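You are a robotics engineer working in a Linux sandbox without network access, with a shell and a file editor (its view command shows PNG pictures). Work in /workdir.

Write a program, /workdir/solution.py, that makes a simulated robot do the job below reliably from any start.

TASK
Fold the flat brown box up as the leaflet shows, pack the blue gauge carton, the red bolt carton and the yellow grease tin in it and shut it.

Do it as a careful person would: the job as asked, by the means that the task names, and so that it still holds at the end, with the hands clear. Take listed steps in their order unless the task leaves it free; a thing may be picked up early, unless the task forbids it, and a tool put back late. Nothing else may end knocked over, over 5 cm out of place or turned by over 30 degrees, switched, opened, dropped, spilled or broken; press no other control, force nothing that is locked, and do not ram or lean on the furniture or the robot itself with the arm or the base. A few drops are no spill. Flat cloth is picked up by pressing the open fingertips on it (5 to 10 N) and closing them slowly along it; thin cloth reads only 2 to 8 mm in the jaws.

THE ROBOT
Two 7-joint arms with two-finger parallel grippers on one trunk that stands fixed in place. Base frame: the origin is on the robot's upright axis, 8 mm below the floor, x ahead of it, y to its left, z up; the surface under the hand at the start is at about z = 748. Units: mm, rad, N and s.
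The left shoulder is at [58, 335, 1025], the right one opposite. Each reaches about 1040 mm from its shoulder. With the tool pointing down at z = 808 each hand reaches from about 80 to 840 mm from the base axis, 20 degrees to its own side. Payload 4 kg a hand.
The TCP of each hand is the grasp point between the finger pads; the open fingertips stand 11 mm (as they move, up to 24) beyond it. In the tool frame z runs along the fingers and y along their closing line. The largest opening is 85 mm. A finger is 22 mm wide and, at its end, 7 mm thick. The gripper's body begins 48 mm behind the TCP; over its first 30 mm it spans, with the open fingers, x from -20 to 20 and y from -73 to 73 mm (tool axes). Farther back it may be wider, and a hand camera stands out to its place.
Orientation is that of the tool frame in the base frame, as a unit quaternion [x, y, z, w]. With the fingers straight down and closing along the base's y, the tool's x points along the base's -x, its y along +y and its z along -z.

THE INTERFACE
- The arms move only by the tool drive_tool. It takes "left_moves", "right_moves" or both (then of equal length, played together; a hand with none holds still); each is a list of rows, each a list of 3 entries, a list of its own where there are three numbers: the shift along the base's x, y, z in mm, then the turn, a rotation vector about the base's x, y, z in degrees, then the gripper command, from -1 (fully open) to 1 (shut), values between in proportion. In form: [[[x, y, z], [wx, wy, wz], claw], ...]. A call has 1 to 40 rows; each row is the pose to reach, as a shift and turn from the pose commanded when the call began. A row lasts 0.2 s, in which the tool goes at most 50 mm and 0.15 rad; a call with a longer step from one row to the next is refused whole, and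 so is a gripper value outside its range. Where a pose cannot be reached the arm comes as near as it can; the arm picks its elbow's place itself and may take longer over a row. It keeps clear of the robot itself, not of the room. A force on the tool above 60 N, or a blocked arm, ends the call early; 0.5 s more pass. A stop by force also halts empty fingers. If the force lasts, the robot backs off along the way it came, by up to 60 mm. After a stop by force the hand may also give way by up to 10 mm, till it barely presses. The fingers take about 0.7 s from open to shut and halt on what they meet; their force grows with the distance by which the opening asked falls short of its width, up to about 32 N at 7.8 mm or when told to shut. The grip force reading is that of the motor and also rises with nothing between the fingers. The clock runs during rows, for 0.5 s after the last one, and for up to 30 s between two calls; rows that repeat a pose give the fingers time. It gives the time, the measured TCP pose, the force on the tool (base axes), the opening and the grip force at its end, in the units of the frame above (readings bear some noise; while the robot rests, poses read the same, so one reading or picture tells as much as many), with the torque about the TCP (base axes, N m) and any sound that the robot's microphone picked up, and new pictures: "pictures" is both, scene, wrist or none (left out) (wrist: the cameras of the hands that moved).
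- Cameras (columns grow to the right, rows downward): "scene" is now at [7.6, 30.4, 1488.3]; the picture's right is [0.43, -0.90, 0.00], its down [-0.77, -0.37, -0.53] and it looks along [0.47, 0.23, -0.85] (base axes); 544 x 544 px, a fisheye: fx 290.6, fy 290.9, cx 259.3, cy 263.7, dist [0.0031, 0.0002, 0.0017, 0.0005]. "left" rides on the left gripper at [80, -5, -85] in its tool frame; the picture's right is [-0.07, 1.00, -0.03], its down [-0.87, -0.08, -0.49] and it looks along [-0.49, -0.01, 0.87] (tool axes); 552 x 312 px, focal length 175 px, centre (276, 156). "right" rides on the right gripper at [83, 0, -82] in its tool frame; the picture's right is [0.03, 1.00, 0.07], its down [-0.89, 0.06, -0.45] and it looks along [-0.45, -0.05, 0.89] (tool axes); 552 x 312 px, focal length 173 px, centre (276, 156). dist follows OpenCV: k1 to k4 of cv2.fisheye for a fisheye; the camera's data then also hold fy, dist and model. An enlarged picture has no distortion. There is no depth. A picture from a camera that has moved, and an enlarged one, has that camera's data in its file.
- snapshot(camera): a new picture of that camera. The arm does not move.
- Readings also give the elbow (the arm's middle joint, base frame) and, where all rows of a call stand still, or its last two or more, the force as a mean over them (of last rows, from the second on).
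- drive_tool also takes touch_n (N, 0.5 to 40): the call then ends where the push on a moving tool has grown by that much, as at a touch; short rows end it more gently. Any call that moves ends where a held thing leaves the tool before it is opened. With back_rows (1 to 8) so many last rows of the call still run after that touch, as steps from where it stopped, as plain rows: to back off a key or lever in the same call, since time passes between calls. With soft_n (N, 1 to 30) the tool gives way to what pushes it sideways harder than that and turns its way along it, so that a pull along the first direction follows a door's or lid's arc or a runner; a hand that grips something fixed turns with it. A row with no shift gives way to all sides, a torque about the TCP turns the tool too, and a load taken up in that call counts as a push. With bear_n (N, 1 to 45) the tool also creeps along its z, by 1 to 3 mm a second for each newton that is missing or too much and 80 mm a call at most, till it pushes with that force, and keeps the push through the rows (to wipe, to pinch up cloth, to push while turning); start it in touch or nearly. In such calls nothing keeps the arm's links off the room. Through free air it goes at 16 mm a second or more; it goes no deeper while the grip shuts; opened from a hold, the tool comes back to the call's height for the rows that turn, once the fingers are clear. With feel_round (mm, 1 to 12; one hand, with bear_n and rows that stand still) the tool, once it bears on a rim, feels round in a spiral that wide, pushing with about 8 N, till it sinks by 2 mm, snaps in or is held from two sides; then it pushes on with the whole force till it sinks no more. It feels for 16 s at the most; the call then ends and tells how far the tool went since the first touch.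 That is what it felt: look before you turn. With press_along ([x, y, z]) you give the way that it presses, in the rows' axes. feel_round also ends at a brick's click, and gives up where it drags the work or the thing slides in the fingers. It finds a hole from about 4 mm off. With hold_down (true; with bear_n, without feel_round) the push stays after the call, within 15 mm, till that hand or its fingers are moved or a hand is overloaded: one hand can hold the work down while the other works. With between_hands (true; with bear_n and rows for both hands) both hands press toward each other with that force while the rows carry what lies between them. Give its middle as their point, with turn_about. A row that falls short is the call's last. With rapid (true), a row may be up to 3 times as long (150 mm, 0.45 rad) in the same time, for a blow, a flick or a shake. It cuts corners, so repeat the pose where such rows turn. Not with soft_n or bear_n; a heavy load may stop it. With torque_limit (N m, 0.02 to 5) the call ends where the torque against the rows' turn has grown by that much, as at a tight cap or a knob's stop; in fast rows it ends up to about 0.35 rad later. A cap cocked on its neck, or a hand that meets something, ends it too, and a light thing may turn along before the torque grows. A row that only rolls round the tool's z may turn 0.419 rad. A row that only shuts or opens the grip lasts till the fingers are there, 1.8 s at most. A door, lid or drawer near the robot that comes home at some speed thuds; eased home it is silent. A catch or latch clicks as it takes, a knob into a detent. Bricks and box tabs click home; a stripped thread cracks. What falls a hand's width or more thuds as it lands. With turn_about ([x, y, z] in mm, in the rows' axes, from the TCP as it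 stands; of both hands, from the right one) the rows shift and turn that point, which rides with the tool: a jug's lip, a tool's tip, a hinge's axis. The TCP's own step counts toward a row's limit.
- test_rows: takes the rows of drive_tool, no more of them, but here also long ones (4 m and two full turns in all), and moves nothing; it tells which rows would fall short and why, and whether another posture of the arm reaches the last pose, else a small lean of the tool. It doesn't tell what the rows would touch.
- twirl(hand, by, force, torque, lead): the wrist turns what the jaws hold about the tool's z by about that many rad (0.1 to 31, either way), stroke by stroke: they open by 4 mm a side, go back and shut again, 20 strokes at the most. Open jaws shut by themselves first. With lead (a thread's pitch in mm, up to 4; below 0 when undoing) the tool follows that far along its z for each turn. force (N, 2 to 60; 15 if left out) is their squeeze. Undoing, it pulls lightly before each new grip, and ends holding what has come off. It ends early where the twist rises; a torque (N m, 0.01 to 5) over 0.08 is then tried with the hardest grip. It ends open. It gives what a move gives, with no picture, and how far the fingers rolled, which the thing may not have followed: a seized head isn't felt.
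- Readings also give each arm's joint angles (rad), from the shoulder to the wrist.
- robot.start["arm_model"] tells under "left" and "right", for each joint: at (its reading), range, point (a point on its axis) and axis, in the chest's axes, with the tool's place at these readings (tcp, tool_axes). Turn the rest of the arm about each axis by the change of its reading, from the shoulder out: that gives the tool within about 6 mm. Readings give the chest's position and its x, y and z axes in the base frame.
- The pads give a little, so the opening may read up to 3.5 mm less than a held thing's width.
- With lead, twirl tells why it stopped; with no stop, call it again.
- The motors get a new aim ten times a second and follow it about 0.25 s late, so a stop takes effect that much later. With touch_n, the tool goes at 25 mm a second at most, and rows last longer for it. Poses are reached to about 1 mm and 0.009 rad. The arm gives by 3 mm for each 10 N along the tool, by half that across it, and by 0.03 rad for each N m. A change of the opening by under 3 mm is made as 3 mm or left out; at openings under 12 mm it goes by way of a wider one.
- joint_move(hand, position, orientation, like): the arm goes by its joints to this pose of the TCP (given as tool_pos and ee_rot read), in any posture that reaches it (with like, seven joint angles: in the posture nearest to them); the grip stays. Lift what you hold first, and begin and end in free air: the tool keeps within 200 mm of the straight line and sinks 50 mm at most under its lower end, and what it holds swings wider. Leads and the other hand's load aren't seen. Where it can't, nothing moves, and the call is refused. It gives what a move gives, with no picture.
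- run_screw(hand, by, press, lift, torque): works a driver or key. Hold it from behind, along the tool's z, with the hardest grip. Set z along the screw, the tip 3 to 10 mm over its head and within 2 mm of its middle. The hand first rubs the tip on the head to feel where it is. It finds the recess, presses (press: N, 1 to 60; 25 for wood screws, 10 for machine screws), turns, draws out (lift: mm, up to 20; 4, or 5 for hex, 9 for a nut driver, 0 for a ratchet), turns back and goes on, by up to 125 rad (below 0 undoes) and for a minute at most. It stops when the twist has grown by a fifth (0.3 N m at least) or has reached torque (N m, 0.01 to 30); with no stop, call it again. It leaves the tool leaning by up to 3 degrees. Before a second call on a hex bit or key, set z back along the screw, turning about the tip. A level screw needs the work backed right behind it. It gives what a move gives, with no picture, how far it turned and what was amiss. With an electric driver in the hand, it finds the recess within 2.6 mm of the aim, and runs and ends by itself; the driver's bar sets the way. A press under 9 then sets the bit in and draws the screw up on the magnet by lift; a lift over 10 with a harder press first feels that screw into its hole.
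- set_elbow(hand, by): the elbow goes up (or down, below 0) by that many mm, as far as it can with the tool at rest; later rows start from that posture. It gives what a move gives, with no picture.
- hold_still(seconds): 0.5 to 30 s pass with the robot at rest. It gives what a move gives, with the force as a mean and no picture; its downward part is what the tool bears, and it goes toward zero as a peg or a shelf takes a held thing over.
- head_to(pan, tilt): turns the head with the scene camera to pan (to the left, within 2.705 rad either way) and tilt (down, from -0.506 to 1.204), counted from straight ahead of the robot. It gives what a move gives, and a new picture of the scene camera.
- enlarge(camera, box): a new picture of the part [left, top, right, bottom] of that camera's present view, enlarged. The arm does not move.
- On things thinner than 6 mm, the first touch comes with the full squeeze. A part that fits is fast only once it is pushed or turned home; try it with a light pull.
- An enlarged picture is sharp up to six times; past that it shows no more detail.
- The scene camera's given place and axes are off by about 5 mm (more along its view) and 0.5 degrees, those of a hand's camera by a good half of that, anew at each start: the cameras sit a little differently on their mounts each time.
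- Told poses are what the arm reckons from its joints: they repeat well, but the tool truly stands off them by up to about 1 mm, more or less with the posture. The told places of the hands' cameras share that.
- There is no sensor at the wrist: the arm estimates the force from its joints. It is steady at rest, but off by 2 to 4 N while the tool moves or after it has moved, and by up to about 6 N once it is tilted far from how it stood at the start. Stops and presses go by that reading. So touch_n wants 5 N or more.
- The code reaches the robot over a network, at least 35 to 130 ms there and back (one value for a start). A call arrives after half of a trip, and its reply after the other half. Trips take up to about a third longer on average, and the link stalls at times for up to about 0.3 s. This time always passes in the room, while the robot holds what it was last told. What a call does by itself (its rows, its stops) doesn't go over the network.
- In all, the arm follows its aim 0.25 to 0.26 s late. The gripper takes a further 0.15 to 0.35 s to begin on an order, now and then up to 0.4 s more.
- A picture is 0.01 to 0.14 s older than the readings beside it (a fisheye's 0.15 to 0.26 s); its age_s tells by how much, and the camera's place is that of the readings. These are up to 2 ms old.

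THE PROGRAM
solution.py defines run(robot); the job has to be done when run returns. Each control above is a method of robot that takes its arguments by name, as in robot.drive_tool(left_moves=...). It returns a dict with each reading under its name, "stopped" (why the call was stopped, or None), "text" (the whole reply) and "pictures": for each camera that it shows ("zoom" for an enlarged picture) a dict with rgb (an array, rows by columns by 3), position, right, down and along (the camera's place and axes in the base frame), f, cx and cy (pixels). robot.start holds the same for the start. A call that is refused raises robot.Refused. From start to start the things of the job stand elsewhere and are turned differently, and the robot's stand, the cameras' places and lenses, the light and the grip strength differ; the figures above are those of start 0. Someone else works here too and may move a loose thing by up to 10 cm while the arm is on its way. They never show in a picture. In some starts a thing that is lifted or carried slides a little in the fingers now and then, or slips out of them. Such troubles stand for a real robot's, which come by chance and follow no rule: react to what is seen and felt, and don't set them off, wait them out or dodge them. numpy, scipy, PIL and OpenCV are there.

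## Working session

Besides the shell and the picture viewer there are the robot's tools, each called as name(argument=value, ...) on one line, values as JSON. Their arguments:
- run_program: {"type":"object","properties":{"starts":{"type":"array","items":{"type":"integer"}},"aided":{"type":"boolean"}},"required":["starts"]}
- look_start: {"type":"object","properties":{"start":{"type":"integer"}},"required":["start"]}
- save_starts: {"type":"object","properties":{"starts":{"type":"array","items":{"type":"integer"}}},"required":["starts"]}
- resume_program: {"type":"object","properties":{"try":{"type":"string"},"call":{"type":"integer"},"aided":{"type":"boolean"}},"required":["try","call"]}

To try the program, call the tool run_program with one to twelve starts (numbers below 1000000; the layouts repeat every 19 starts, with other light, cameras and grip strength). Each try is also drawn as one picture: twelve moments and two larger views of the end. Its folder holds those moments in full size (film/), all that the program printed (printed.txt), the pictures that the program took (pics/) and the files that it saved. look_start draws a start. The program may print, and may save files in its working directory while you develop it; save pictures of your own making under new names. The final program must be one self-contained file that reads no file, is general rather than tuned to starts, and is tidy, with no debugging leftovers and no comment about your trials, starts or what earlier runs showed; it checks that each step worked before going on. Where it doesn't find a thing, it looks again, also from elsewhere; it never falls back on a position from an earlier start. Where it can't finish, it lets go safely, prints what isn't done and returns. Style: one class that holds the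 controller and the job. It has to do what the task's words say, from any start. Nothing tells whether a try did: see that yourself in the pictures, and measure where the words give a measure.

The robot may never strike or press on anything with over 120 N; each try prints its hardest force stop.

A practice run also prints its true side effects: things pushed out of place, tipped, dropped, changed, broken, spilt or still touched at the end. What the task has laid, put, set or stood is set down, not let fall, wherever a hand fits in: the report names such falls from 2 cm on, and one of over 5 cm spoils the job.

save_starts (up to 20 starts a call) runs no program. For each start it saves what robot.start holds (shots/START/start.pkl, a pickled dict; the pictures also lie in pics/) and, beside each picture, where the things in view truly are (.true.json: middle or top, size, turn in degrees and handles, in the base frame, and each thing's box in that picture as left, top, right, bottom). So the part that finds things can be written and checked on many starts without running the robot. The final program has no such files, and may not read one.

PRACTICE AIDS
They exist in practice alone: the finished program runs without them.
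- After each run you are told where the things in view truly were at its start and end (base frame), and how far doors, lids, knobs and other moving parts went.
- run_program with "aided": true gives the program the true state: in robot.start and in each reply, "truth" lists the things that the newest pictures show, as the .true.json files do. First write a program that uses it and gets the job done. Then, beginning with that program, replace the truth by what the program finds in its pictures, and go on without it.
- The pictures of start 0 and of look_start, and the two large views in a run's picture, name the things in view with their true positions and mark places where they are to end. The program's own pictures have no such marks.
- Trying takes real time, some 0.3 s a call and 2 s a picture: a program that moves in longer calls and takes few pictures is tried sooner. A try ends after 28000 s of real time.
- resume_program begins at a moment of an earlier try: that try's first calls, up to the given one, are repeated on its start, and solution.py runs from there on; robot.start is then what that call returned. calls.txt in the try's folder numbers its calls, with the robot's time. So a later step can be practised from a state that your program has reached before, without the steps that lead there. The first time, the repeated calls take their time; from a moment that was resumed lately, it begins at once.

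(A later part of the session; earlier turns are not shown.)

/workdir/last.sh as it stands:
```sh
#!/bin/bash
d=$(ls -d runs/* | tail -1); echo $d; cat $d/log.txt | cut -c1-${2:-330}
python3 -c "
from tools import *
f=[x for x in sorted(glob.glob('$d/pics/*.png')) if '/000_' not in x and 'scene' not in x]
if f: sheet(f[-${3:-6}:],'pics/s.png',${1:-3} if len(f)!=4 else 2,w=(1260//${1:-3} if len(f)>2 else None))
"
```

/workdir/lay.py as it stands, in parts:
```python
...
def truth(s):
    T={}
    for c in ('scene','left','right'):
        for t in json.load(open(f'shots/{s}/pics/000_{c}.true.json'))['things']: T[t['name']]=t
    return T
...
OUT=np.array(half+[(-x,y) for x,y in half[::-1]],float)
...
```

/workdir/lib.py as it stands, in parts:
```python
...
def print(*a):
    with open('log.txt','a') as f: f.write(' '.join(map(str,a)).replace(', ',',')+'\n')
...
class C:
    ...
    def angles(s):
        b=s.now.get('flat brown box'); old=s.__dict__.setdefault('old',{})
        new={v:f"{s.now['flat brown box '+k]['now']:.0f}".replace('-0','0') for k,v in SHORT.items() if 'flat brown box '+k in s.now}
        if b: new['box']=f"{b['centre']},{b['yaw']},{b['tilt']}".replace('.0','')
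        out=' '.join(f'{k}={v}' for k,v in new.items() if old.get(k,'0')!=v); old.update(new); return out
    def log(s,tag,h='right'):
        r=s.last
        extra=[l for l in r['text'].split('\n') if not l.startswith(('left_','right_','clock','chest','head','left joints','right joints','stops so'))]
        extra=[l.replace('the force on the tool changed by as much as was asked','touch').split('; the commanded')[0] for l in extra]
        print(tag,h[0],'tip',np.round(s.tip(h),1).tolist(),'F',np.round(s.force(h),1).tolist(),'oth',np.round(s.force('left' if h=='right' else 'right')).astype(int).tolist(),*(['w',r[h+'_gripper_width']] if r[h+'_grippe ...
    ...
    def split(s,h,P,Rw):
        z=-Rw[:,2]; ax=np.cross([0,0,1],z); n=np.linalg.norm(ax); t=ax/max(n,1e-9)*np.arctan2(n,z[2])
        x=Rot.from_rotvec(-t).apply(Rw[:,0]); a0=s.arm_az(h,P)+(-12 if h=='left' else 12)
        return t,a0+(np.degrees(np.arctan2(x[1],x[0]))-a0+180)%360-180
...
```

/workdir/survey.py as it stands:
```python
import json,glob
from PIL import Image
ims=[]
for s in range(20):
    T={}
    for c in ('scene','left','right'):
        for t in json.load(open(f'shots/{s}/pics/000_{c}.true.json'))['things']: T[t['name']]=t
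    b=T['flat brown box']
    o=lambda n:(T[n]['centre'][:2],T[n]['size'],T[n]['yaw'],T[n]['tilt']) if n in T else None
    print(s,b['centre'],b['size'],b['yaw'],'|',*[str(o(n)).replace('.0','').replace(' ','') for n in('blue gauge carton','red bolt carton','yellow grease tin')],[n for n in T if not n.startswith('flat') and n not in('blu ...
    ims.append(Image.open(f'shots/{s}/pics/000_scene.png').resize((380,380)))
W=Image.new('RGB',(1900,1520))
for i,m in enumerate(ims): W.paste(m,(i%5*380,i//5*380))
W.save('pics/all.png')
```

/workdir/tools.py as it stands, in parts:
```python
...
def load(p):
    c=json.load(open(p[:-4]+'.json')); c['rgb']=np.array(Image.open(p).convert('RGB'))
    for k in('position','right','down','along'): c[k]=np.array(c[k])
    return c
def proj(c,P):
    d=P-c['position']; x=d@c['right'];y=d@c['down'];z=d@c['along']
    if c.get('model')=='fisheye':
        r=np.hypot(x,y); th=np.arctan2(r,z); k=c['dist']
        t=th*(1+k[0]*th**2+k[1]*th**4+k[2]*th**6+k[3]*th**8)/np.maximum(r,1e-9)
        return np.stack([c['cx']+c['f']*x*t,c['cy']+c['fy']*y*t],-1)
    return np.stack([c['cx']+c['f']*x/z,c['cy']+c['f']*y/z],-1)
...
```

run_program(starts=[28], aided=true)

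```text
start 28: the program ran to its end; ended at 36 s after 15 calls; force stops 0; side effects: none; picture: runs/034_start28/film.png
truly, at the start (base frame, mm): flat brown box middle [459.0, -85.0, 733.0], turned 58.0 degrees; blue gauge carton middle [725.0, -19.0, 741.0], turned -154.0 degrees; flat brown box inside top [458.0, -84.0, 735.0], turned 58.0 degrees; red bolt carton middle [752.0, -132.0, 741.0], turned -134.0 degrees; yellow grease tin middle [589.0, 121.0, 741.0], turned -52.0 degrees; flat brown box left front ear middle [486.0, -226.0, 733.0], turned to -0.0 degrees (shut 90.0, open 0.0); flat brown box left side middle [403.0, -174.0, 733.0], turned to 0.0 degrees (shut 90.0, open 0.0); flat brown box front wall middle [540.0, -136.0, 733.0], turned to -0.0 degrees (shut 90.0, open 0.0); flat brown box wall top middle [563.0, -150.0, 733.0], turned to -0.0 degrees (shut 90.0, open 0.0); flat brown box inner wall middle [585.0, -164.0, 733.0], turned to -0.0 degrees (shut 90.0, open 0.0); flat brown box right back ear middle [435.0, 54.0, 733.0], turned to 0.0 degrees (shut 90.0, open 0.0); flat brown box right side middle [515.0, 4.0, 733.0], turned to -0.0 degrees (shut 90.0, open 0.0); flat brown box right lid wing middle [350.0, 95.0, 733.0], turned to 0.0 degrees (shut 90.0, open 0.0); flat brown box left back ear middle [323.0, -124.0, 733.0], turned to 0.0 degrees (shut 90.0, open 0.0); flat brown box right front ear middle [598.0, -48.0, 733.0], turned to -0.0 degrees (shut 90.0, open 0.0); flat brown box back wall middle [379.0, -34.0, 733.0], turned to -0.0 degrees (shut 90.0, open 0.0)
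truly, at the end (base frame, mm): flat brown box middle [424.0, -53.0, 733.0], turned 7.0 degrees; blue gauge carton middle [725.0, -19.0, 741.0], turned -154.0 degrees; flat brown box inside top [423.0, -51.0, 735.0], turned 7.0 degrees; red bolt carton middle [752.0, -132.0, 741.0], turned -134.0 degrees; yellow grease tin middle [589.0, 121.0, 741.0], turned -52.0 degrees; flat brown box back wall middle [411.0, 42.0, 733.0], turned to -0.0 degrees (shut 90.0, open 0.0); flat brown box right back ear middle [516.0, 55.0, 733.0], turned to 0.0 degrees (shut 90.0, open 0.0); flat brown box left back ear middle [307.0, 28.0, 733.0], turned to 0.0 degrees (shut 90.0, open 0.0); flat brown box right side middle [528.0, -39.0, 733.0], turned to 0.0 degrees (shut 90.0, open 0.0); flat brown box left side middle [319.0, -66.0, 733.0], turned to 0.0 degrees (shut 90.0, open 0.0); flat brown box lid middle [400.0, 131.0, 733.0], turned to 0.0 degrees (shut 90.0, open 0.0); flat brown box front wall middle [436.0, -147.0, 733.0], turned to 0.0 degrees (shut 90.0, open 0.0); flat brown box right lid wing middle [494.0, 146.0, 733.0], turned to 0.0 degrees (shut 90.0, open 0.0); flat brown box left lid wing middle [306.0, 122.0, 733.0], turned to 0.0 degrees (shut 90.0, open 0.0); flat brown box wall top middle [439.0, -174.0, 733.0], turned to -0.0 degrees (shut 90.0, open 0.0); flat brown box right front ear middle [540.0, -136.0, 733.0], turned to 0.0 degrees (shut 90.0, open 0.0)
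truly, parts that move: flat brown box left front ear turns from 90 (shut) to 0 (open) degrees: -0 at the start, -0 to -0 on the way, 0 at the end; flat brown box left side turns from 90 (shut) to 0 (open) degrees: 0 at the start, 0 to 0 on the way, 0 at the end; flat brown box front wall turns from 90 (shut) to 0 (open) degrees: -0 at the start, -0 to -0 on the way, 0 at the end; flat brown box wall top turns from 90 (shut) to 0 (open) degrees: -0 at the start, -0 to -0 on the way, -0 at the end; flat brown box inner wall turns from 90 (shut) to 0 (open) degrees: -0 at the start, -0 to -0 on the way, -0 at the end; flat brown box right back ear turns from 90 (shut) to 0 (open) degrees: 0 at the start, 0 to 0 on the way, 0 at the end; flat brown box right side turns from 90 (shut) to 0 (open) degrees: -0 at the start, -0 to -0 on the way, 0 at the end; flat brown box right lid wing turns from 90 (shut) to 0 (open) degrees: 0 at the start, 0 to 0 on the way, 0 at the end
```

```bash
cd /workdir && ./last.sh 4 250 4
```

```text
runs/034_start28
90 ['left_joint angles: [0.141,0.246,0.182,1.756,-0.049,1.143,-1.517]',"left joints allow a turn about the tool's z of: [5.76,-2.618]"]
0 ['left_joint angles: [-0.058,0.253,-0.066,1.745,0.017,1.145,-0.014]',"left joints allow a turn about the tool's z of: [4.189,-4.189]"]
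-90 ['left_joint angles: [-0.257,0.271,-0.326,1.738,0.098,1.148,1.468]',"left joints allow a turn about the tool's z of: [2.618,-5.76]"]
0 ['left_joint angles: [-0.051,0.251,-0.058,1.749,0.016,1.143,-0.01]',"left joints allow a turn about the tool's z of: [4.189,-4.189]"]
t r tip [408.8,-53.0,2.6] F [2.0,1.3,1.5] oth [-1,0,1] w 85.1 box=[460,-84,733],58,0 stopped in row 9 (right hand): touch
p r tip [408.5,-52.7,2.3] F [1.2,0.0,12.6] oth [-1,0,1] w 85.5  
p r tip [408.5,-52.7,2.3] F [1.2,0.0,12.6] oth [-1,0,1] w 85.5  
drag r tip [413.3,-22.8,1.9] F [0.2,-0.6,11.2] oth [-1,0,1] w 86.5 box=[445,-73,733],33,0 
drag r tip [418.9,7.5,1.5] F [2.7,-0.9,8.7] oth [-1,0,1] w 86.8 box=[424,-52,733],7,0 
up r tip [417.8,6.7,147.4] F [-0.4,-0.1,0.2] oth [-2,0,2] w 85.1 box=[424,-53,733],7,0 
r ['right_joint angles: [0.707,0.585,-0.073,1.587,0.051,0.972,-1.059]',"right joints allow a turn about the tool's z of: [2.967,-4.887]"]
expect [421.25727161 -53.12261623   0.        ] 3.0
```

View /workdir/pics/s.png

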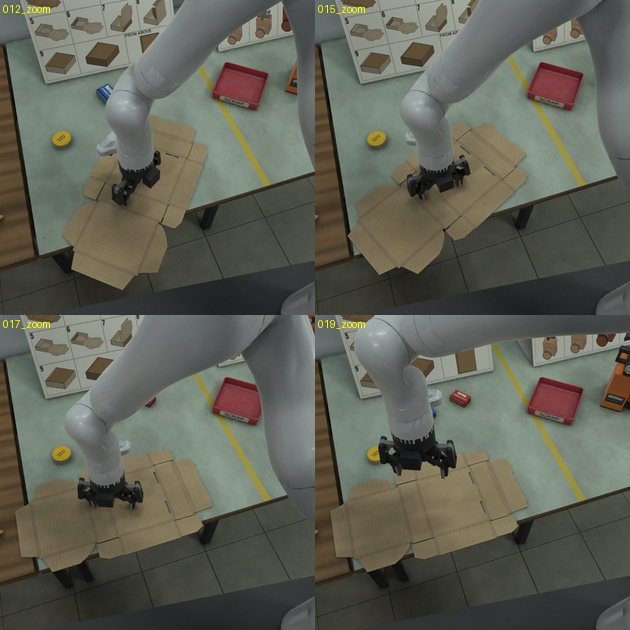

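save_starts(starts=[20,21,22,23,24,25,26,27,28,29,30,31,32,33,34,35,36,37,38,39])

```text
shots/20: start.pkl, pics/000_scene.true.json, pics/000_right.true.json, pics/000_left.true.json
shots/21: start.pkl, pics/000_scene.true.json, pics/000_right.true.json, pics/000_left.true.json
shots/22: start.pkl, pics/000_scene.true.json, pics/000_right.true.json, pics/000_left.true.json
shots/23: start.pkl, pics/000_scene.true.json, pics/000_right.true.json, pics/000_left.true.json
shots/24: start.pkl, pics/000_scene.true.json, pics/000_right.true.json, pics/000_left.true.json
shots/25: start.pkl, pics/000_scene.true.json, pics/000_right.true.json, pics/000_left.true.json
shots/26: start.pkl, pics/000_scene.true.json, pics/000_right.true.json, pics/000_left.true.json
shots/27: start.pkl, pics/000_scene.true.json, pics/000_right.true.json, pics/000_left.true.json
shots/28: start.pkl, pics/000_scene.true.json, pics/000_right.true.json, pics/000_left.true.json
shots/29: start.pkl, pics/000_scene.true.json, pics/000_right.true.json, pics/000_left.true.json
shots/30: start.pkl, pics/000_scene.true.json, pics/000_right.true.json, pics/000_left.true.json
shots/31: start.pkl, pics/000_scene.true.json, pics/000_right.true.json, pics/000_left.true.json
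shots/32: start.pkl, pics/000_scene.true.json, pics/000_right.true.json, pics/000_left.true.json
shots/33: start.pkl, pics/000_scene.true.json, pics/000_right.true.json, pics/000_left.true.json
shots/34: start.pkl, pics/000_scene.true.json, pics/000_right.true.json, pics/000_left.true.json
shots/35: start.pkl, pics/000_scene.true.json, pics/000_right.true.json, pics/000_left.true.json
shots/36: start.pkl, pics/000_scene.true.json, pics/000_right.true.json, pics/000_left.true.json
shots/37: start.pkl, pics/000_scene.true.json, pics/000_right.true.json, pics/000_left.true.json
shots/38: start.pkl, pics/000_scene.true.json, pics/000_right.true.json, pics/000_left.true.json
shots/39: start.pkl, pics/000_scene.true.json, pics/000_right.true.json, pics/000_left.true.json
```

save_starts(starts=[40,41,42,43,44,45,46,47,48,49,50,51,52,53,54,55,56,57,58,59])

```text
shots/40: start.pkl, pics/000_scene.true.json, pics/000_right.true.json, pics/000_left.true.json
shots/41: start.pkl, pics/000_scene.true.json, pics/000_right.true.json, pics/000_left.true.json
shots/42: start.pkl, pics/000_scene.true.json, pics/000_right.true.json, pics/000_left.true.json
shots/43: start.pkl, pics/000_scene.true.json, pics/000_right.true.json, pics/000_left.true.json
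shots/44: start.pkl, pics/000_scene.true.json, pics/000_right.true.json, pics/000_left.true.json
shots/45: start.pkl, pics/000_scene.true.json, pics/000_right.true.json, pics/000_left.true.json
shots/46: start.pkl, pics/000_scene.true.json, pics/000_right.true.json, pics/000_left.true.json
shots/47: start.pkl, pics/000_scene.true.json, pics/000_right.true.json, pics/000_left.true.json
shots/48: start.pkl, pics/000_scene.true.json, pics/000_right.true.json, pics/000_left.true.json
shots/49: start.pkl, pics/000_scene.true.json, pics/000_right.true.json, pics/000_left.true.json
shots/50: start.pkl, pics/000_scene.true.json, pics/000_right.true.json, pics/000_left.true.json
shots/51: start.pkl, pics/000_scene.true.json, pics/000_right.true.json, pics/000_left.true.json
shots/52: start.pkl, pics/000_scene.true.json, pics/000_right.true.json, pics/000_left.true.json
shots/53: start.pkl, pics/000_scene.true.json, pics/000_right.true.json, pics/000_left.true.json
shots/54: start.pkl, pics/000_scene.true.json, pics/000_right.true.json, pics/000_left.true.json
shots/55: start.pkl, pics/000_scene.true.json, pics/000_right.true.json, pics/000_left.true.json
shots/56: start.pkl, pics/000_scene.true.json, pics/000_right.true.json, pics/000_left.true.json
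shots/57: start.pkl, pics/000_scene.true.json, pics/000_right.true.json, pics/000_left.true.json
shots/58: start.pkl, pics/000_scene.true.json, pics/000_right.true.json, pics/000_left.true.json
shots/59: start.pkl, pics/000_scene.true.json, pics/000_right.true.json, pics/000_left.true.json
```

```bash
cd /workdir && python3 - <<'E'
from lay import *
for s in [0,19,38,57,1,20,39,58,12,31,50,18,37,56]:
    T=truth(s); b=T['flat brown box']; f=lambda v:','.join(str(int(x)) for x in v)
    print(s,f(b['centre']),b['yaw'],f(b['size']),*[f(T[n]['centre'])+'/'+f(T[n]['size'])+'/'+str(int(T[n]['yaw'])) for n in('blue gauge carton','red bolt carton','yellow grease tin') if n in T])
for n in ('flat brown box','blue gauge carton','red bolt carton','yellow grease tin'):
    S=np.array([truth(s)[n]['size']+[truth(s)[n]['tilt']] for s in range(60) if n in truth(s)]); print(n,len(S),S.min(0),S.max(0))
N={}
for s in range(60):
    for n,t in truth(s).items():
        if 'brown' not in n: N.setdefault(n,[]).append(t.get('size'))
print({n:(len(v),v[0]) for n,v in N.items()})
E
```

```text
0 502,-74,750 54.0 163,143,3 757,-11,759/74,48,21/79 714,164,757/56,37,18/-166 756,-99,759/50,50,21/-109
19 502,-74,750 54.0 163,143,3 757,-11,759/74,48,21/79 714,164,757/56,37,18/-166 756,-100,759/50,50,21/-109
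38 502,-74,750 54.0 163,143,3 757,-11,759/74,48,21/79 714,164,757/56,37,18/-166 756,-99,759/50,50,21/-109
57 502,-74,750 54.0 163,143,3 757,-11,759/74,48,21/79 714,164,757/56,37,18/-166 756,-99,759/50,50,21/-109
1 441,189,748 -19.0 163,143,3 592,-16,757/66,43,20/-127 546,-117,756/59,39,18/85 660,103,757/45,45,20/-50
20 441,189,748 -19.0 163,143,3 592,-16,757/66,43,20/-127 546,-117,756/59,39,18/85 660,103,757/45,45,20/-50
39 441,189,748 -19.0 163,143,3 592,-16,757/66,43,20/-127 546,-117,756/59,39,18/85 660,103,757/45,45,20/-50
58 441,189,748 -19.0 163,143,3 592,-16,757/66,43,20/-127 546,-117,756/59,39,18/85 660,103,757/45,45,20/-50
12 574,53,751 10.0 163,143,3 617,-181,760/69,45,21/149 721,139,759/54,35,19/22 725,-75,760/46,46,20/170
31 574,53,751 10.0 163,143,3 617,-181,760/69,45,21/149 721,139,759/54,35,19/22 725,-75,760/46,46,20/170
50 574,53,751 10.0 163,143,3 617,-181,760/69,45,21/149 721,139,759/54,35,19/22 725,-75,760/46,46,20/170
18 449,53,750 168.0 163,143,3 708,-129,758/68,44,19/-98 651,134,758/53,35,18/115 701,9,759/46,46,21/143
37 449,53,750 168.0 163,143,3 708,-129,758/68,44,19/-98 651,134,758/53,35,18/115 701,9,759/46,46,21/143
56 449,53,750 168.0 163,143,3 708,-129,758/68,44,19/-98 651,134,758/53,35,18/115 701,9,759/46,46,21/143
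flat brown box 60 [163. 143.   3.   0.] [163. 143.   3.   0.]
blue gauge carton 60 [65. 42. 19.  0.] [74. 48. 21.  0.]
red bolt carton 60 [52. 34. 18.  0.] [59. 39. 20.  0.]
yellow grease tin 60 [43. 43. 18.  0.] [50. 50. 22.  0.]
{'blue gauge carton': (60, [74.0, 48.0, 21.0]), 'red bolt carton': (60, [56.0, 37.0, 18.0]), 'yellow grease tin': (60, [50.0, 50.0, 21.0]), 'yellow towel': (5, None), 'red tray': (33, [123.0, 123.0, 31.0]), 'steel knurled nut': (24, [22.0, 22.0, 14.0]), 'lantern handle': (16, [104.0, 84.0, 44.0]), 'lantern hood': (11, [106.0, 58.0, 47.0]), 'orange lantern': (1, [104.0, 104.0, 147.0])}
```

```bash
cd /workdir && cat runs/034*/pics/019_zoom.json; echo; python3 - <<'E'
from lay import *
import matplotlib
E
python3 - <<'E'
from lay import *
rows={}
def col(c,P):
    m=proj(c,np.array(P,float)).astype(np.float32)[None]-.5
    v=cv2.remap(c['rgb'],m[...,0],m[...,1],cv2.INTER_LINEAR)[0].astype(float)+4
    return np.median(np.stack([np.log(v[:,0]/v[:,1]),np.log(v[:,1]/v[:,2]),np.log(v[:,1])],1),0)
for s in range(60):
    T=truth(s); b=T['flat brown box']; c=load(f'shots/{s}/pics/000_scene.png'); a=np.radians(b['yaw'])
    W=lambda Q:np.c_[np.array(Q)@np.array([[np.cos(a),np.sin(a)],[-np.sin(a),np.cos(a)]]),np.zeros(len(Q))]+b['centre']
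    k=col(c,W(OUT*.7)); t=col(c,W(OUT[OUT[:,1]<130]*1.2))
    rows.setdefault('card',[]).append(k); rows.setdefault('table',[]).append(t); rows.setdefault('card-table',[]).append(k-t)
    rows.setdefault('wood-card',[]).append(col(c,[[x,560,745] for x in range(300,620,20)])-k)
    rows.setdefault('floor-table',[]).append(col(c,[[170,y,745] for y in range(-100,100,20)])-t)
    for n in('blue gauge carton','red bolt carton','yellow grease tin'):
        g=np.mgrid[-12:13:4,-12:13:4,8:9].reshape(3,-1).T; rows.setdefault(n[:4]+'-table',[]).append(col(c,g+T[n]['centre'])-t)
for n,v in rows.items():
    v=np.array(v); print(n,np.percentile(v,[0,10,50,90,100],axis=0).T.round(2).tolist())
E
```

```text
{"position": [13.2, -13.0, 1488.4], "right": [-0.1839, -0.9829, 0.0], "down": [-0.8359, 0.1564, -0.5261], "along": [0.5171, -0.0968, -0.8504], "f": 595.1, "cx": 261.7, "cy": 289.2, "age_s": 0.179}
card [[0.07, 0.11, 0.19, 0.23, 0.35], [0.19, 0.23, 0.26, 0.36, 0.47], [4.55, 4.68, 4.82, 5.02, 5.13]]
table [[-0.14, -0.1, -0.03, 0.04, 0.13], [0.01, 0.06, 0.11, 0.2, 0.33], [4.64, 4.83, 5.01, 5.18, 5.33]]
card-table [[0.13, 0.18, 0.22, 0.26, 0.29], [0.08, 0.12, 0.16, 0.21, 0.26], [-0.35, -0.27, -0.17, -0.03, 0.06]]
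wood-card [[-0.14, -0.12, 0.03, 0.16, 0.22], [-0.29, -0.16, -0.04, 0.32, 0.64], [-1.7, -0.54, -0.28, -0.1, 0.04]]
floor-table [[-0.01, 0.05, 0.09, 0.13, 0.18], [-0.1, -0.04, 0.01, 0.07, 0.16], [-1.39, -1.2, -1.0, -0.83, -0.64]]
blue-table [[-0.34, -0.29, -0.21, -0.11, -0.07], [-0.57, -0.47, -0.39, -0.28, -0.18], [-0.74, -0.49, -0.22, -0.05, 0.08]]
red -table [[0.14, 0.46, 0.69, 0.79, 0.86], [-0.15, -0.11, -0.02, 0.1, 0.21], [-1.85, -0.72, -0.52, -0.28, -0.12]]
yell-table [[0.09, 0.14, 0.22, 0.28, 0.35], [0.37, 0.79, 1.01, 1.32, 1.61], [-0.11, -0.05, 0.08, 0.19, 0.27]]Traceback (most recent call last):
  File "<stdin>", line 2, in <module>
ModuleNotFoundError: No module named 'matplotlib'
```

View /workdir/pics/ortho.png

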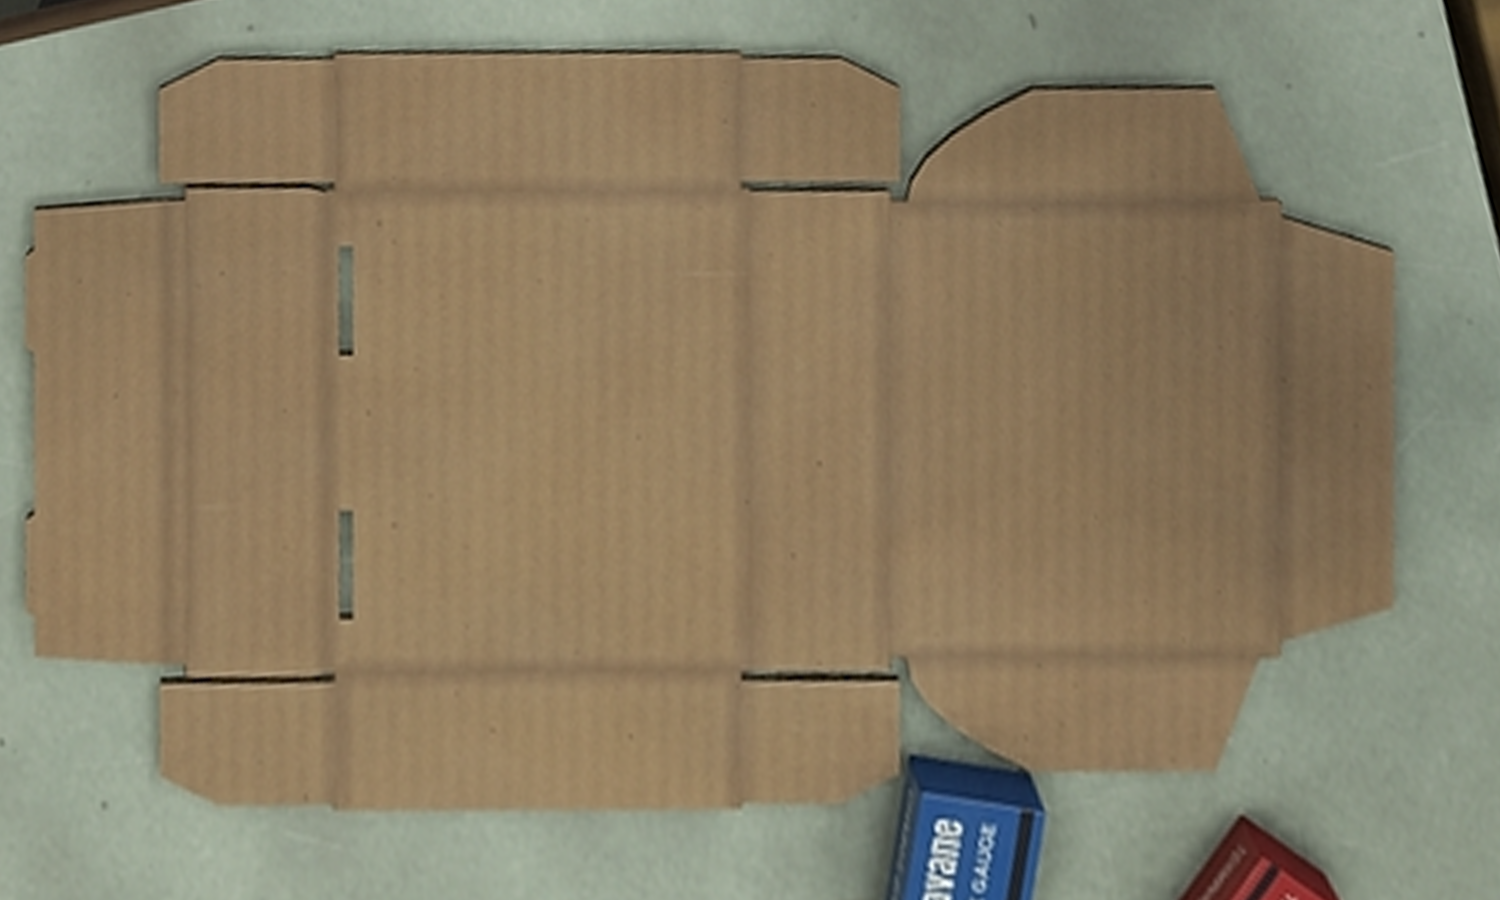

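```bash
cd /workdir && cat geo.py | head -30; ls runs/012*/pics runs/017*/pics runs/019*/pics runs/022*/pics | tr '\n' ' ' | sed 's/[0-9]*_[a-z]*.json//g'
```

```text
import json,numpy as np,collections
P=collections.defaultdict(lambda:collections.defaultdict(list))
for s in range(20):
    T={}
    for c in ('scene','left','right'):
        for t in json.load(open(f'shots/{s}/pics/000_{c}.true.json'))['things']: T[t['name']]=t
    b=T['flat brown box']; a=np.radians(b['yaw']); 
    c=np.array(b['centre'])
    if 'flat brown box lid flap' in T:
        d=np.array(T['flat brown box lid flap']['centre'])-c; a=np.arctan2(d[1],d[0])-np.pi/2
    Rm=np.array([[np.cos(a),np.sin(a),0],[-np.sin(a),np.cos(a),0],[0,0,1]])
    for n,t in T.items():
        if n.startswith('flat brown box ') and 'pivot' in t:
            P[n]['centre'].append(Rm@(t['centre']-c));P[n]['pivot'].append(Rm@(t['pivot']-c));P[n]['axis'].append(Rm@t['axis'])
            if 'handles' in t:P[n]['h'].append(Rm@(t['handles'][0]-c))
            P[n]['so'].append(t['shut_open'])
for n in sorted(P):
    print(n[15:],len(P[n]['axis']),{k:np.round(np.mean(v,0),1).tolist() for k,v in P[n].items()})
runs/012_start5/pics:  000_left.png  000_right.png  000_scene.png  001_scene.png  049_zoom.png  070_zoom.png  078_zoom.png  080_zoom.png  runs/017_start5/pics:  000_left.png  000_right.png  000_scene.png  001_scene.png  050_zoom.png  078_zoom.png  080_zoom.png  085_zoom.png  089_zoom.png  094_zoom.png  099_zoom.png  103_zoom.png  runs/019_start5/pics:  105_zoom.png  106_zoom.png  121_zoom.png  158_zoom.png  161_zoom.png  runs/022_start5/pics:  120_zoom.png  136_zoom.png  142_zoom.png  146_zoom.png  181_zoom.png  184_zoom.png  187_zoom.png 
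```

```bash
mkdir -p /workdir/src /workdir/old && cd /workdir && mv e[0-9]*.py geo.py survey.py old/ && cat > src/p0_head.py <<'E'
"""Fold the flat mailer box as its leaflet shows, pack the three articles and shut it.

Motions are planned in the box frame: the origin lies on the bench under the middle of the
box's floor, X points across the box away from the robot, Y toward the lid and Z up.
Lengths are in mm, angles in degrees.
"""
import re

import cv2
import numpy as np
from scipy.spatial.transform import Rotation

# The blank: board thickness, places of the creases and heights of the panels.
BOARD = 3.0
SIDE_X, WING_X, EAR_Y, END_Y = 81.3, 77.2, 68.2, 71.6
WALL, RIM, INNER, LID, FLAP, WING = 47.1, 6.8, 44.5, 132.8, 37.5, 37.8
LID_Y = END_Y + WALL
FLAP_Y = LID_Y + LID
INNER_Y = -(END_Y + WALL + RIM)
SIDES = {"far": 1, "near": -1}
ENDS = {"back": 1, "front": -1}


def strip(half0, y0, half1, y1):
    return np.array([(-half0, y0), (half0, y0), (half1, y1), (-half1, y1)])


# Each panel: its parent, and its outline on the flat blank, beginning with its crease.
PANELS = {
    "floor": (None, strip(SIDE_X, -END_Y, SIDE_X, END_Y)),
    "front wall": ("floor", strip(82, -END_Y, 82, -LID_Y)),
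    "wall top": ("front wall", strip(78.5, -LID_Y, 78.5, INNER_Y)),
    "inner wall": ("wall top", strip(78.5, INNER_Y, 76, INNER_Y - INNER)),
    "back wall": ("floor", strip(81, END_Y, 81, LID_Y)),
    "lid": ("back wall", strip(WING_X, LID_Y, WING_X, FLAP_Y)),
    "flap": ("lid", strip(72, FLAP_Y, 60, FLAP_Y + FLAP)),
}
for _side, _sign in SIDES.items():
    for _name, _parent, _outline in (
        ("side", "floor", [(SIDE_X, -EAR_Y), (SIDE_X, EAR_Y), (128.3, EAR_Y), (128.3, -EAR_Y)]),
        ("front ear", f"{_side} side", [(84, -EAR_Y), (126, -EAR_Y), (126, -108), (116, -127), (84, -127)]),
        ("back ear", f"{_side} side", [(84, EAR_Y), (126, EAR_Y), (126, 103), (116, 122), (84, 122)]),
        ("wing", "lid", [(WING_X, 244), (WING_X, 125), (89, 130), (99, 140), (115, 167), (115, 229)]),
    ):
        PANELS[f"{_side} {_name}"] = (_parent, np.array(_outline) * (_sign, 1))

# Each article: the direction in which its colour stands out from the bench, as weights of
# log(R/G) and log(G/B), how far it does so at least, and its rough length and width.
ARTICLES = {
    "blue gauge carton": ((-0.6, -0.8), 0.30, (70, 45)),
    "red bolt carton": ((1.0, -0.5), 0.45, (56, 37)),
    "yellow grease tin": ((-0.5, 1.0), 0.50, (47, 47)),
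}
ARTICLE_HEIGHT = 20.0

SHOULDERS = {"left": np.array([58.0, 335.0, 1025.0]), "right": np.array([58.0, -335.0, 1025.0])}
WORK_AREA = np.array([520.0, 0.0, 745.0])  # roughly the middle of the bench within reach


def polar(radius, angle):
    return radius * np.array([np.cos(np.radians(angle)), np.sin(np.radians(angle))])


def heading(vector):
    return np.degrees(np.arctan2(vector[1], vector[0]))


def wrap(angle, period=360):
    return (angle + period / 2) % period - period / 2


def turn(angle, axis=(0, 0, 1)):
    return cv2.Rodrigues(np.radians(angle) * np.array(axis, float))[0]


def attitude(azimuth, lean=0.0, toward=0.0):
    """Fingers down, the hand's camera at the azimuth, the wrist leaning toward another one."""
    return turn(lean, (*polar(1, toward + 90), 0)) @ turn(azimuth) @ np.diag([1.0, -1.0, -1.0])


def tip_length(opening):
    """How far the fingertips stand beyond the TCP; they swing out as the jaws close."""
    return 57.15 * np.sqrt(1 - (opening / 114.3 - 0.094) ** 2) - 32.4


class BoxPacker:
    """Controller and job. A step that cannot be done raises RuntimeError."""

E
cat > src/p2_see.py <<'E'
    # ------------------------------------------------------------------ pictures

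    @staticmethod
    def project(view, points):
        """Array column and row at which a picture shows points of the base frame."""
        offset = points - view["position"]
        x, y, z = (offset @ np.array(view[axis]) for axis in ("right", "down", "along"))
        if view.get("model") == "fisheye":
            radius = np.maximum(np.hypot(x, y), 1e-9)
            angle = np.arctan2(radius, z)
            scale = angle * np.polyval([*view["dist"][::-1], 1], angle ** 2) / radius
        else:
            scale = 1 / np.maximum(z, 1.0)
        return np.stack([view["cx"] + view["f"] * x * scale, view["cy"] + view["f"] * y * scale], -1) - 0.5

    def sample(self, view, layer, points):
        """Values of one of a view's layers at points of the base frame."""
        pixels = self.project(view, points).astype(np.float32)
        if pixels.ndim == 2:
            return cv2.remap(layer, pixels[None], None, cv2.INTER_LINEAR)[0]
        return cv2.remap(layer, pixels, None, cv2.INTER_LINEAR)

    @staticmethod
    def plane(middle, half, step):
        """A level grid of points; its rows run along the base's x, its columns along y."""
        x, y = np.mgrid[-half[0]:half[0] + step / 2:step, -half[1]:half[1] + step / 2:step]
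        return np.stack([x, y, np.zeros_like(x)], -1) + middle

    def study(self, picture):
        """A view: the picture with its colours against the bench's, its board and its edges."""
        view = dict(picture, position=np.array(picture["position"], float))
        red, green, blue = cv2.split(np.log(cv2.GaussianBlur(np.float32(picture["rgb"]), (0, 0), 0.7) + 6))
        tone = cv2.merge([red - green, green - blue, green])
        near = self.sample(view, tone, self.plane(self.pose[:3], (180, 260), 6)).reshape(-1, 3)
        near = near[near[:, 2] > np.percentile(near[:, 2], 80) - 0.5]
        near = near[near[:, 0] <= np.percentile(near[:, 0], 25)]
        view["tone"] = tone = tone - np.median(near, 0)
        warmth = tone[..., 0] + tone[..., 1]
        view["board"] = np.clip((warmth - 0.1) / 0.16, 0, 1) * (tone[..., 0] < 0.5) * (tone[..., 1] < 0.55)
        close = cv2.dilate(view["board"], np.ones((7, 7)))
        tensor = 0
        for layer in (green, warmth):
            gx, gy = (cv2.Sobel(layer, -1, *order, scale=1 / 8) for order in ((1, 0), (0, 1)))
            tensor = tensor + cv2.merge([gx * gx, 2 * gx * gy, gy * gy])
        tensor *= (close / (tensor[..., 0] + tensor[..., 2] + 0.06 ** 2))[..., None]
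        view["edges"] = {blur: cv2.GaussianBlur(tensor, (0, 0), blur) for blur in (4, 1.3)}
        return view

    # ------------------------------------------------------------------ seeing the box

    def axes(self, yaw=None):
        """The box frame's axes; it is left-handed where the lid lies to the robot's right."""
        return turn(self.pose[3] if yaw is None else yaw) @ np.diag([self.mirror, 1.0, 1.0])

    def to_base(self, points, pose=None):
        pose = self.pose if pose is None else pose
        return np.asarray(points, float) @ self.axes(pose[3]).T + pose[:3]

    def to_box(self, points):
        return (points - self.pose[:3]) @ self.axes()

    def panels(self, folds):
        """Outlines of the panels' middle planes in the box frame, at the given fold angles."""
        frames = {None: np.eye(4)}
        for name, (parent, outline) in PANELS.items():
            crease = outline[1] - outline[0]
            axis = np.append(crease / np.linalg.norm(crease), 0)
            axis *= np.sign(np.cross(axis, np.append(outline[2] - outline[1], 0))[2])
            hinge = np.eye(4)
            hinge[:3, :3] = turn(folds[name], axis)
            hinge[:3, 3] = (np.eye(3) - hinge[:3, :3]) @ np.append(outline[0], BOARD / 2)
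            frames[name] = frames[parent] @ hinge
        level = np.linalg.inv(frames[self.lying])
        return {name: np.array([(x, y, BOARD / 2, 1) for x, y in outline]) @ (level @ frames[name])[:3].T
                for name, (_, outline) in PANELS.items()}

    def unhidden(self, view, panels, points):
        """Which points of the box frame no panel hides from the camera."""
        rays = self.to_box(view["position"]) - points
        rays /= np.linalg.norm(rays, axis=1, keepdims=True)
        seen = np.ones(len(points), bool)
        for corners in panels.values():
            along = corners[1] - corners[0]
            normal = np.cross(along, corners[2] - corners[1])
            frame = np.array([v / np.linalg.norm(v) for v in (along, np.cross(normal, along), normal)])
            start, step, flat = (points - corners[0]) @ frame.T, rays @ frame.T, (corners - corners[0]) @ frame.T
            distance = -start[:, 2] / (step[:, 2] + 1e-9)
            hit = (start + distance[:, None] * step)[:, :2]
            seen &= ~((distance > BOARD) & (hit > flat.min(0)[:2]).all(1) & (hit < flat.max(0)[:2]).all(1))
        return seen

    def edge_pieces(self, view, folds, names):
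        """Both ends of short pieces of the named panels' edges that the camera can see."""
        panels, pieces = self.panels(folds), []
        for name in names:
            for a, b in zip(panels[name][1:], np.roll(panels[name], -1, 0)[1:]):
                line = np.linspace(a, b, int(np.linalg.norm(b - a) / 4) + 2)
                pieces.append(np.stack([line[:-1], line[1:]], 1))
        pieces = np.concatenate(pieces)
        return pieces[self.unhidden(view, panels, pieces.mean(1))]

    def edge_support(self, view, pieces, pose, blur=1.3):
        """For each piece, from 0 to 1, how clearly the picture has an edge along it."""
        if not len(pieces):
            return np.zeros(0)
        ends = self.to_base(pieces, pose)
        dx, dy = np.diff(self.project(view, ends), axis=1)[:, 0].T
        across = np.stack([dy * dy, -dx * dy, dx * dx], 1) / (dx * dx + dy * dy + 0.3)[:, None]
        return (self.sample(view, view["edges"][blur], ends.mean(1)) * across).sum(1)

    def fit_pose(self, view, pose, free=(0, 1, 3)):
        """The pose near the given one whose edges match the view best, and how well they do."""
        pieces = self.edge_pieces(view, self.folds, PANELS)
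        sight = pose[:3] - view["position"]
        steps = np.array([(1, 0, 0, 0), (0, 1, 0, 0), (*(sight / 250), 0), (0, 0, 0, 0.3)])[list(free)]
        moves = (np.indices([3] * len(free)).reshape(len(free), -1).T - 1) @ steps
        for blur, size in ((4, 4), (4, 1.5), (1.3, 1), (1.3, 0.25)):
            for _ in range(12):
                scores = [self.edge_support(view, pieces, pose + size * move, blur).mean() for move in moves]
                if max(scores) <= scores[len(moves) // 2]:
                    break
                pose = pose + size * moves[np.argmax(scores)]
        return pose, max(scores)

    def search_box(self, view, middle, reach, yaws):
        """Poses within reach of the middle at which the box's silhouette fits the board's colour."""
        step, half, found = 4, 340, []
        board = self.sample(view, view["board"], self.plane(middle, np.add(reach, half), step))
        eye = view["position"] - middle
        outlines = self.panels(self.folds).values()
        for yaw in yaws:
            shape = np.zeros((2 * half // step + 1,) * 2, np.float32)
            for corners in outlines:
                corners = corners @ self.axes(yaw).T
                corners = eye + (corners - eye) * (eye[2] / (eye[2] - corners[:, 2:]))
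                cv2.fillConvexPoly(shape, np.int32((corners[:, 1::-1] + half) / step + 0.5), 1)
            inside = cv2.erode(shape, np.ones((3, 3)))
            outside = cv2.dilate(shape, np.ones((9, 9))) - shape
            score = cv2.matchTemplate(board, inside / inside.sum() - outside / outside.sum(), cv2.TM_CCORR)
            shift = np.array(np.unravel_index(score.argmax(), score.shape)) * step - reach
            found.append((score.max(), np.array([*(middle + (*shift, 0)), yaw])))
        return [pose for _, pose in sorted(found, key=lambda entry: -entry[0])]

    def fit_fold(self, view, name, angles):
        """The fold angle of one panel that agrees best with the view."""
        scores = []
        for angle in angles:
            folds = {**self.folds, name: angle}
            support = self.edge_support(view, self.edge_pieces(view, folds, [name]), self.pose)
            corners = self.panels(folds)[name]
            rim = np.linspace(corners, np.roll(corners, 1, 0), 5, endpoint=False).reshape(-1, 3)
            face = self.sample(view, view["board"], self.to_base(0.8 * rim + 0.2 * corners.mean(0)))
            scores.append((support - 0.25).sum() + 10 * face.mean())
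        return angles[int(np.argmax(scores))]

E
cat > vt.py <<'E'
import time
from lay import *
src=''.join(open(f).read() for f in sorted(glob.glob('src/p*.py')))
exec(src)
def mk(pose=None,folds={},lying='floor'):
    b=BoxPacker.__new__(BoxPacker); b.pose=np.append(WORK_AREA,0.) if pose is None else np.array(pose,float); b.mirror=1; b.lying=lying
    b.folds={**dict.fromkeys(PANELS,0.),**folds}; return b
def draw(b,v,k=1):
    im=cv2.resize(v['rgb'],None,fx=k,fy=k)
    for p in b.project(v,b.to_base(b.edge_pieces(v,b.folds,PANELS).mean(1))): im[np.clip(int((p[1]+.5)*k),0,im.shape[0]-1),np.clip(int((p[0]+.5)*k),0,im.shape[1]-1)]=(0,255,255)
    return im
E
cat > t1.py <<'E'
from vt import *
for s in range(60):
    t0=time.time(); b=mk(); v=b.study(load(f'shots/{s}/pics/000_scene.png')); T=truth(s)['flat brown box']
    c=b.search_box(v,WORK_AREA,(240,320),np.arange(0,360,4))
    fits=[b.fit_pose(v,p) for p in c[:3]]; p,q=max(fits,key=lambda f:f[1])
    other=[p2 for p2 in c if abs(wrap(p2[3]-p[3]))>30][0]
    print(s,np.round(p[:2]-T['centre'][:2]).astype(int).tolist(),round(wrap(p[3]-T['yaw']),1),'%.2f/%.2f'%(q,b.fit_pose(v,other)[1]),end=' | ')
print(time.time()-t0)
E
python3 t1.py
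```

```text
0 [9, -3] -0.4 0.24/0.14 | 1 [-4, 0] 0.4 0.23/0.13 | 2 [-9, -4] -0.2 0.25/0.15 | 3 [-9, -9] -0.4 0.27/0.16 | 4 [-14, 7] 0.4 0.23/0.14 | 5 [-4, -9] 0.5 0.26/0.15 | 6 [6, -1] -0.6 0.21/0.13 | 7 [-13, -2] -0.2 0.25/0.15 | 8 [-6, 1] 0.3 0.27/0.17 | 9 [-8, -10] -0.5 0.27/0.16 | 10 [-9, -9] 0.2 0.25/0.16 | 11 [5, -2] 0.2 0.28/0.16 | 12 [-5, 2] 0.1 0.26/0.15 | 13 [-18, -4] 0.9 0.23/0.15 | 14 [0, -2] -0.6 0.22/0.15 | 15 [2, -7] 0.1 0.25/0.14 | 16 [-12, 11] 0.0 0.24/0.14 | 17 [6, 1] 0.6 0.27/0.15 | 18 [0, 5] 0.3 0.25/0.14 | 19 [0, 5] 0.1 0.27/0.16 | 20 [5, 8] -0.0 0.22/0.13 | 21 [-17, 6] -0.4 0.25/0.14 | 22 [-5, 4] -0.2 0.26/0.16 | 23 [-20, -3] 0.3 0.21/0.15 | 24 [-9, 4] 0.1 0.26/0.15 | 25 [-5, 0] -0.1 0.25/0.14 | 26 [-8, 11] -0.9 0.28/0.17 | 27 [-4, -9] -0.1 0.27/0.18 | 28 [-4, 0] 0.3 0.26/0.15 | 29 [-8, -4] -0.2 0.23/0.16 | 30 [-8, -4] 0.0 0.29/0.16 | 31 [2, -6] -0.2 0.25/0.15 | 32 [-3, 4] 1.1 0.24/0.15 | 33 [-2, -5] 0.7 0.24/0.15 | 34 [-1, 1] 0.1 0.29/0.16 | 35 [5, 3] 0.8 0.21/0.13 | 36 [-5, -4] 0.8 0.24/0.14 | 37 [9, -5] -0.1 0.28/0.16 | 38 [8, -1] -0.1 0.26/0.16 | 39 [-4, 1] -0.5 0.25/0.15 | 40 [7, 6] 0.3 0.26/0.15 | 41 [-11, -18] -0.3 0.26/0.16 | 42 [-10, 4] 0.0 0.25/0.16 | 43 [-11, 2] 0.5 0.23/0.13 | 44 [0, 1] 0.1 0.25/0.15 | 45 [-12, -9] 0.1 0.26/0.14 | 46 [14, 10] 1.0 0.24/0.16 | 47 [-2, 2] 0.5 0.27/0.16 | 48 [-5, -13] 0.3 0.25/0.16 | 49 [-6, 1] -0.0 0.29/0.17 | 50 [2, 5] -0.4 0.24/0.15 | 51 [4, 0] 0.7 0.24/0.15 | 52 [-13, -5] -0.3 0.22/0.14 | 53 [-7, 14] 0.3 0.25/0.13 | 54 [6, -6] -0.2 0.24/0.14 | 55 [1, 2] 0.5 0.26/0.14 | 56 [-11, 1] 1.1 0.29/0.16 | 57 [2, -4] -0.6 0.26/0.15 | 58 [8, 2] 0.3 0.23/0.14 | 59 [-2, -2] 0.2 0.26/0.15 | 0.7305667400360107
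```

```bash
cd /workdir && cat > t2.py <<'E'
from vt import *
def F(side,fe,be,f=(0,0,0),B=0,L=0,w=(0,0),fl=0):
    return {'far side':side,'near side':side,'far front ear':fe,'near front ear':fe,'far back ear':be,'near back ear':be,'front wall':f[0],'wall top':f[1],'inner wall':f[2],'back wall':B,'lid':L,'near wing':w[0],'far wing':w[1],'flap':fl}
W=(90,81,98); ims=[]
for f,folds,ly in (('012_start5/pics/049',F(81,0,79),'floor'),('012_start5/pics/070',F(81,79,79),'floor'),('019_start5/pics/106',F(89,90,81,W),'floor'),('022_start5/pics/181',F(89,90,83,W,35,7,(87,87),87),'lid'),('032_start5/pics/271',F(89,90,86,W,52,53,(96,92),38),'floor'),('033_start5/pics/272',F(90,90,90,W,88,95,(95,92),84),'floor')):
    t0=time.time(); b=mk([443,21,735,-5],folds,ly); v=b.study(load(f'runs/{f}_zoom.png'))
    c=b.search_box(v,b.pose[:3],(100,100),np.arange(-35,26,5)); p,q=b.fit_pose(v,c[0]); p2,q2=b.fit_pose(v,p,(0,1,2,3))
    print(f[:3],c[0],p.round(1),round(q,2),p2.round(1),round(q2,2)); b.pose=p
    for n in ('far side','near side','far front ear','near front ear','far back ear','near back ear','inner wall','back wall','lid','far wing','near wing','flap'):
        print(n[0]+n.split()[-1][:3],int(b.fit_fold(v,n,np.arange(0,121,2))-folds[n]),end=', ')
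    print(round(time.time()-t0,1)); ims.append(draw(b,v))
Image.fromarray(np.vstack([np.hstack(ims[:3]),np.hstack(ims[3:])])).save('pics/s.png')
E
python3 t2.py
```

```text
012 [439.  13. 735.  -5.] [435.8  10.  735.   -5.1] 0.29 [438.9  11.6 729.   -5.1] 0.3
fsid -13, nsid -3, fear 94, near 0, fear -1, near -5, iwal 96, bwal 82, llid 0, fwin 0, nwin 0, ffla 0, 2.4
012 [439.   9. 735.  -5.] [438.5   7.5 735.   -5.2] 0.29 [439.5   8.  732.7  -5.3] 0.29
fsid -11, nsid -15, fear 5, near -3, fear 27, near -7, iwal 98, bwal 96, llid 0, fwin 116, nwin 2, ffla 0, 2.2
019 [439.   9. 735.  -5.] [439.5  10.8 735.   -5.2] 0.37 [443.1  10.6 728.2  -5.2] 0.41
fsid 1, nsid 1, fear 8, near -4, fear 27, near -1, iwal 12, bwal 96, llid 0, fwin 120, nwin 0, ffla 56, 2.3
022 [439.   9. 735.  -5.] [437.5  10.2 735.   -5.8] 0.35 [440.7  11.6 729.   -5.8] 0.36
fsid 31, nsid 1, fear -6, near -6, fear -83, near 3, iwal 12, bwal 57, llid 39, fwin 1, nwin -21, ffla 1, 2.4
032 [439.   9. 735.  -5.] [437.5  11.  735.   -5.6] 0.54 [439.2  11.  732.   -5.5] 0.55
fsid 1, nsid 3, fear 6, near -4, fear 2, near 20, iwal 0, bwal 2, llid -1, fwin 6, nwin -4, ffla 0, 2.3
033 [439.  13. 735.  -5.] [438.8  12.8 735.   -6.1] 0.65 [440.   12.8 732.7  -6.3] 0.66
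fsid 6, nsid 4, fear 6, near 6, fear 12, near 10, iwal -2, bwal 0, llid -1, fwin -46, nwin 19, ffla -2, 2.3
```

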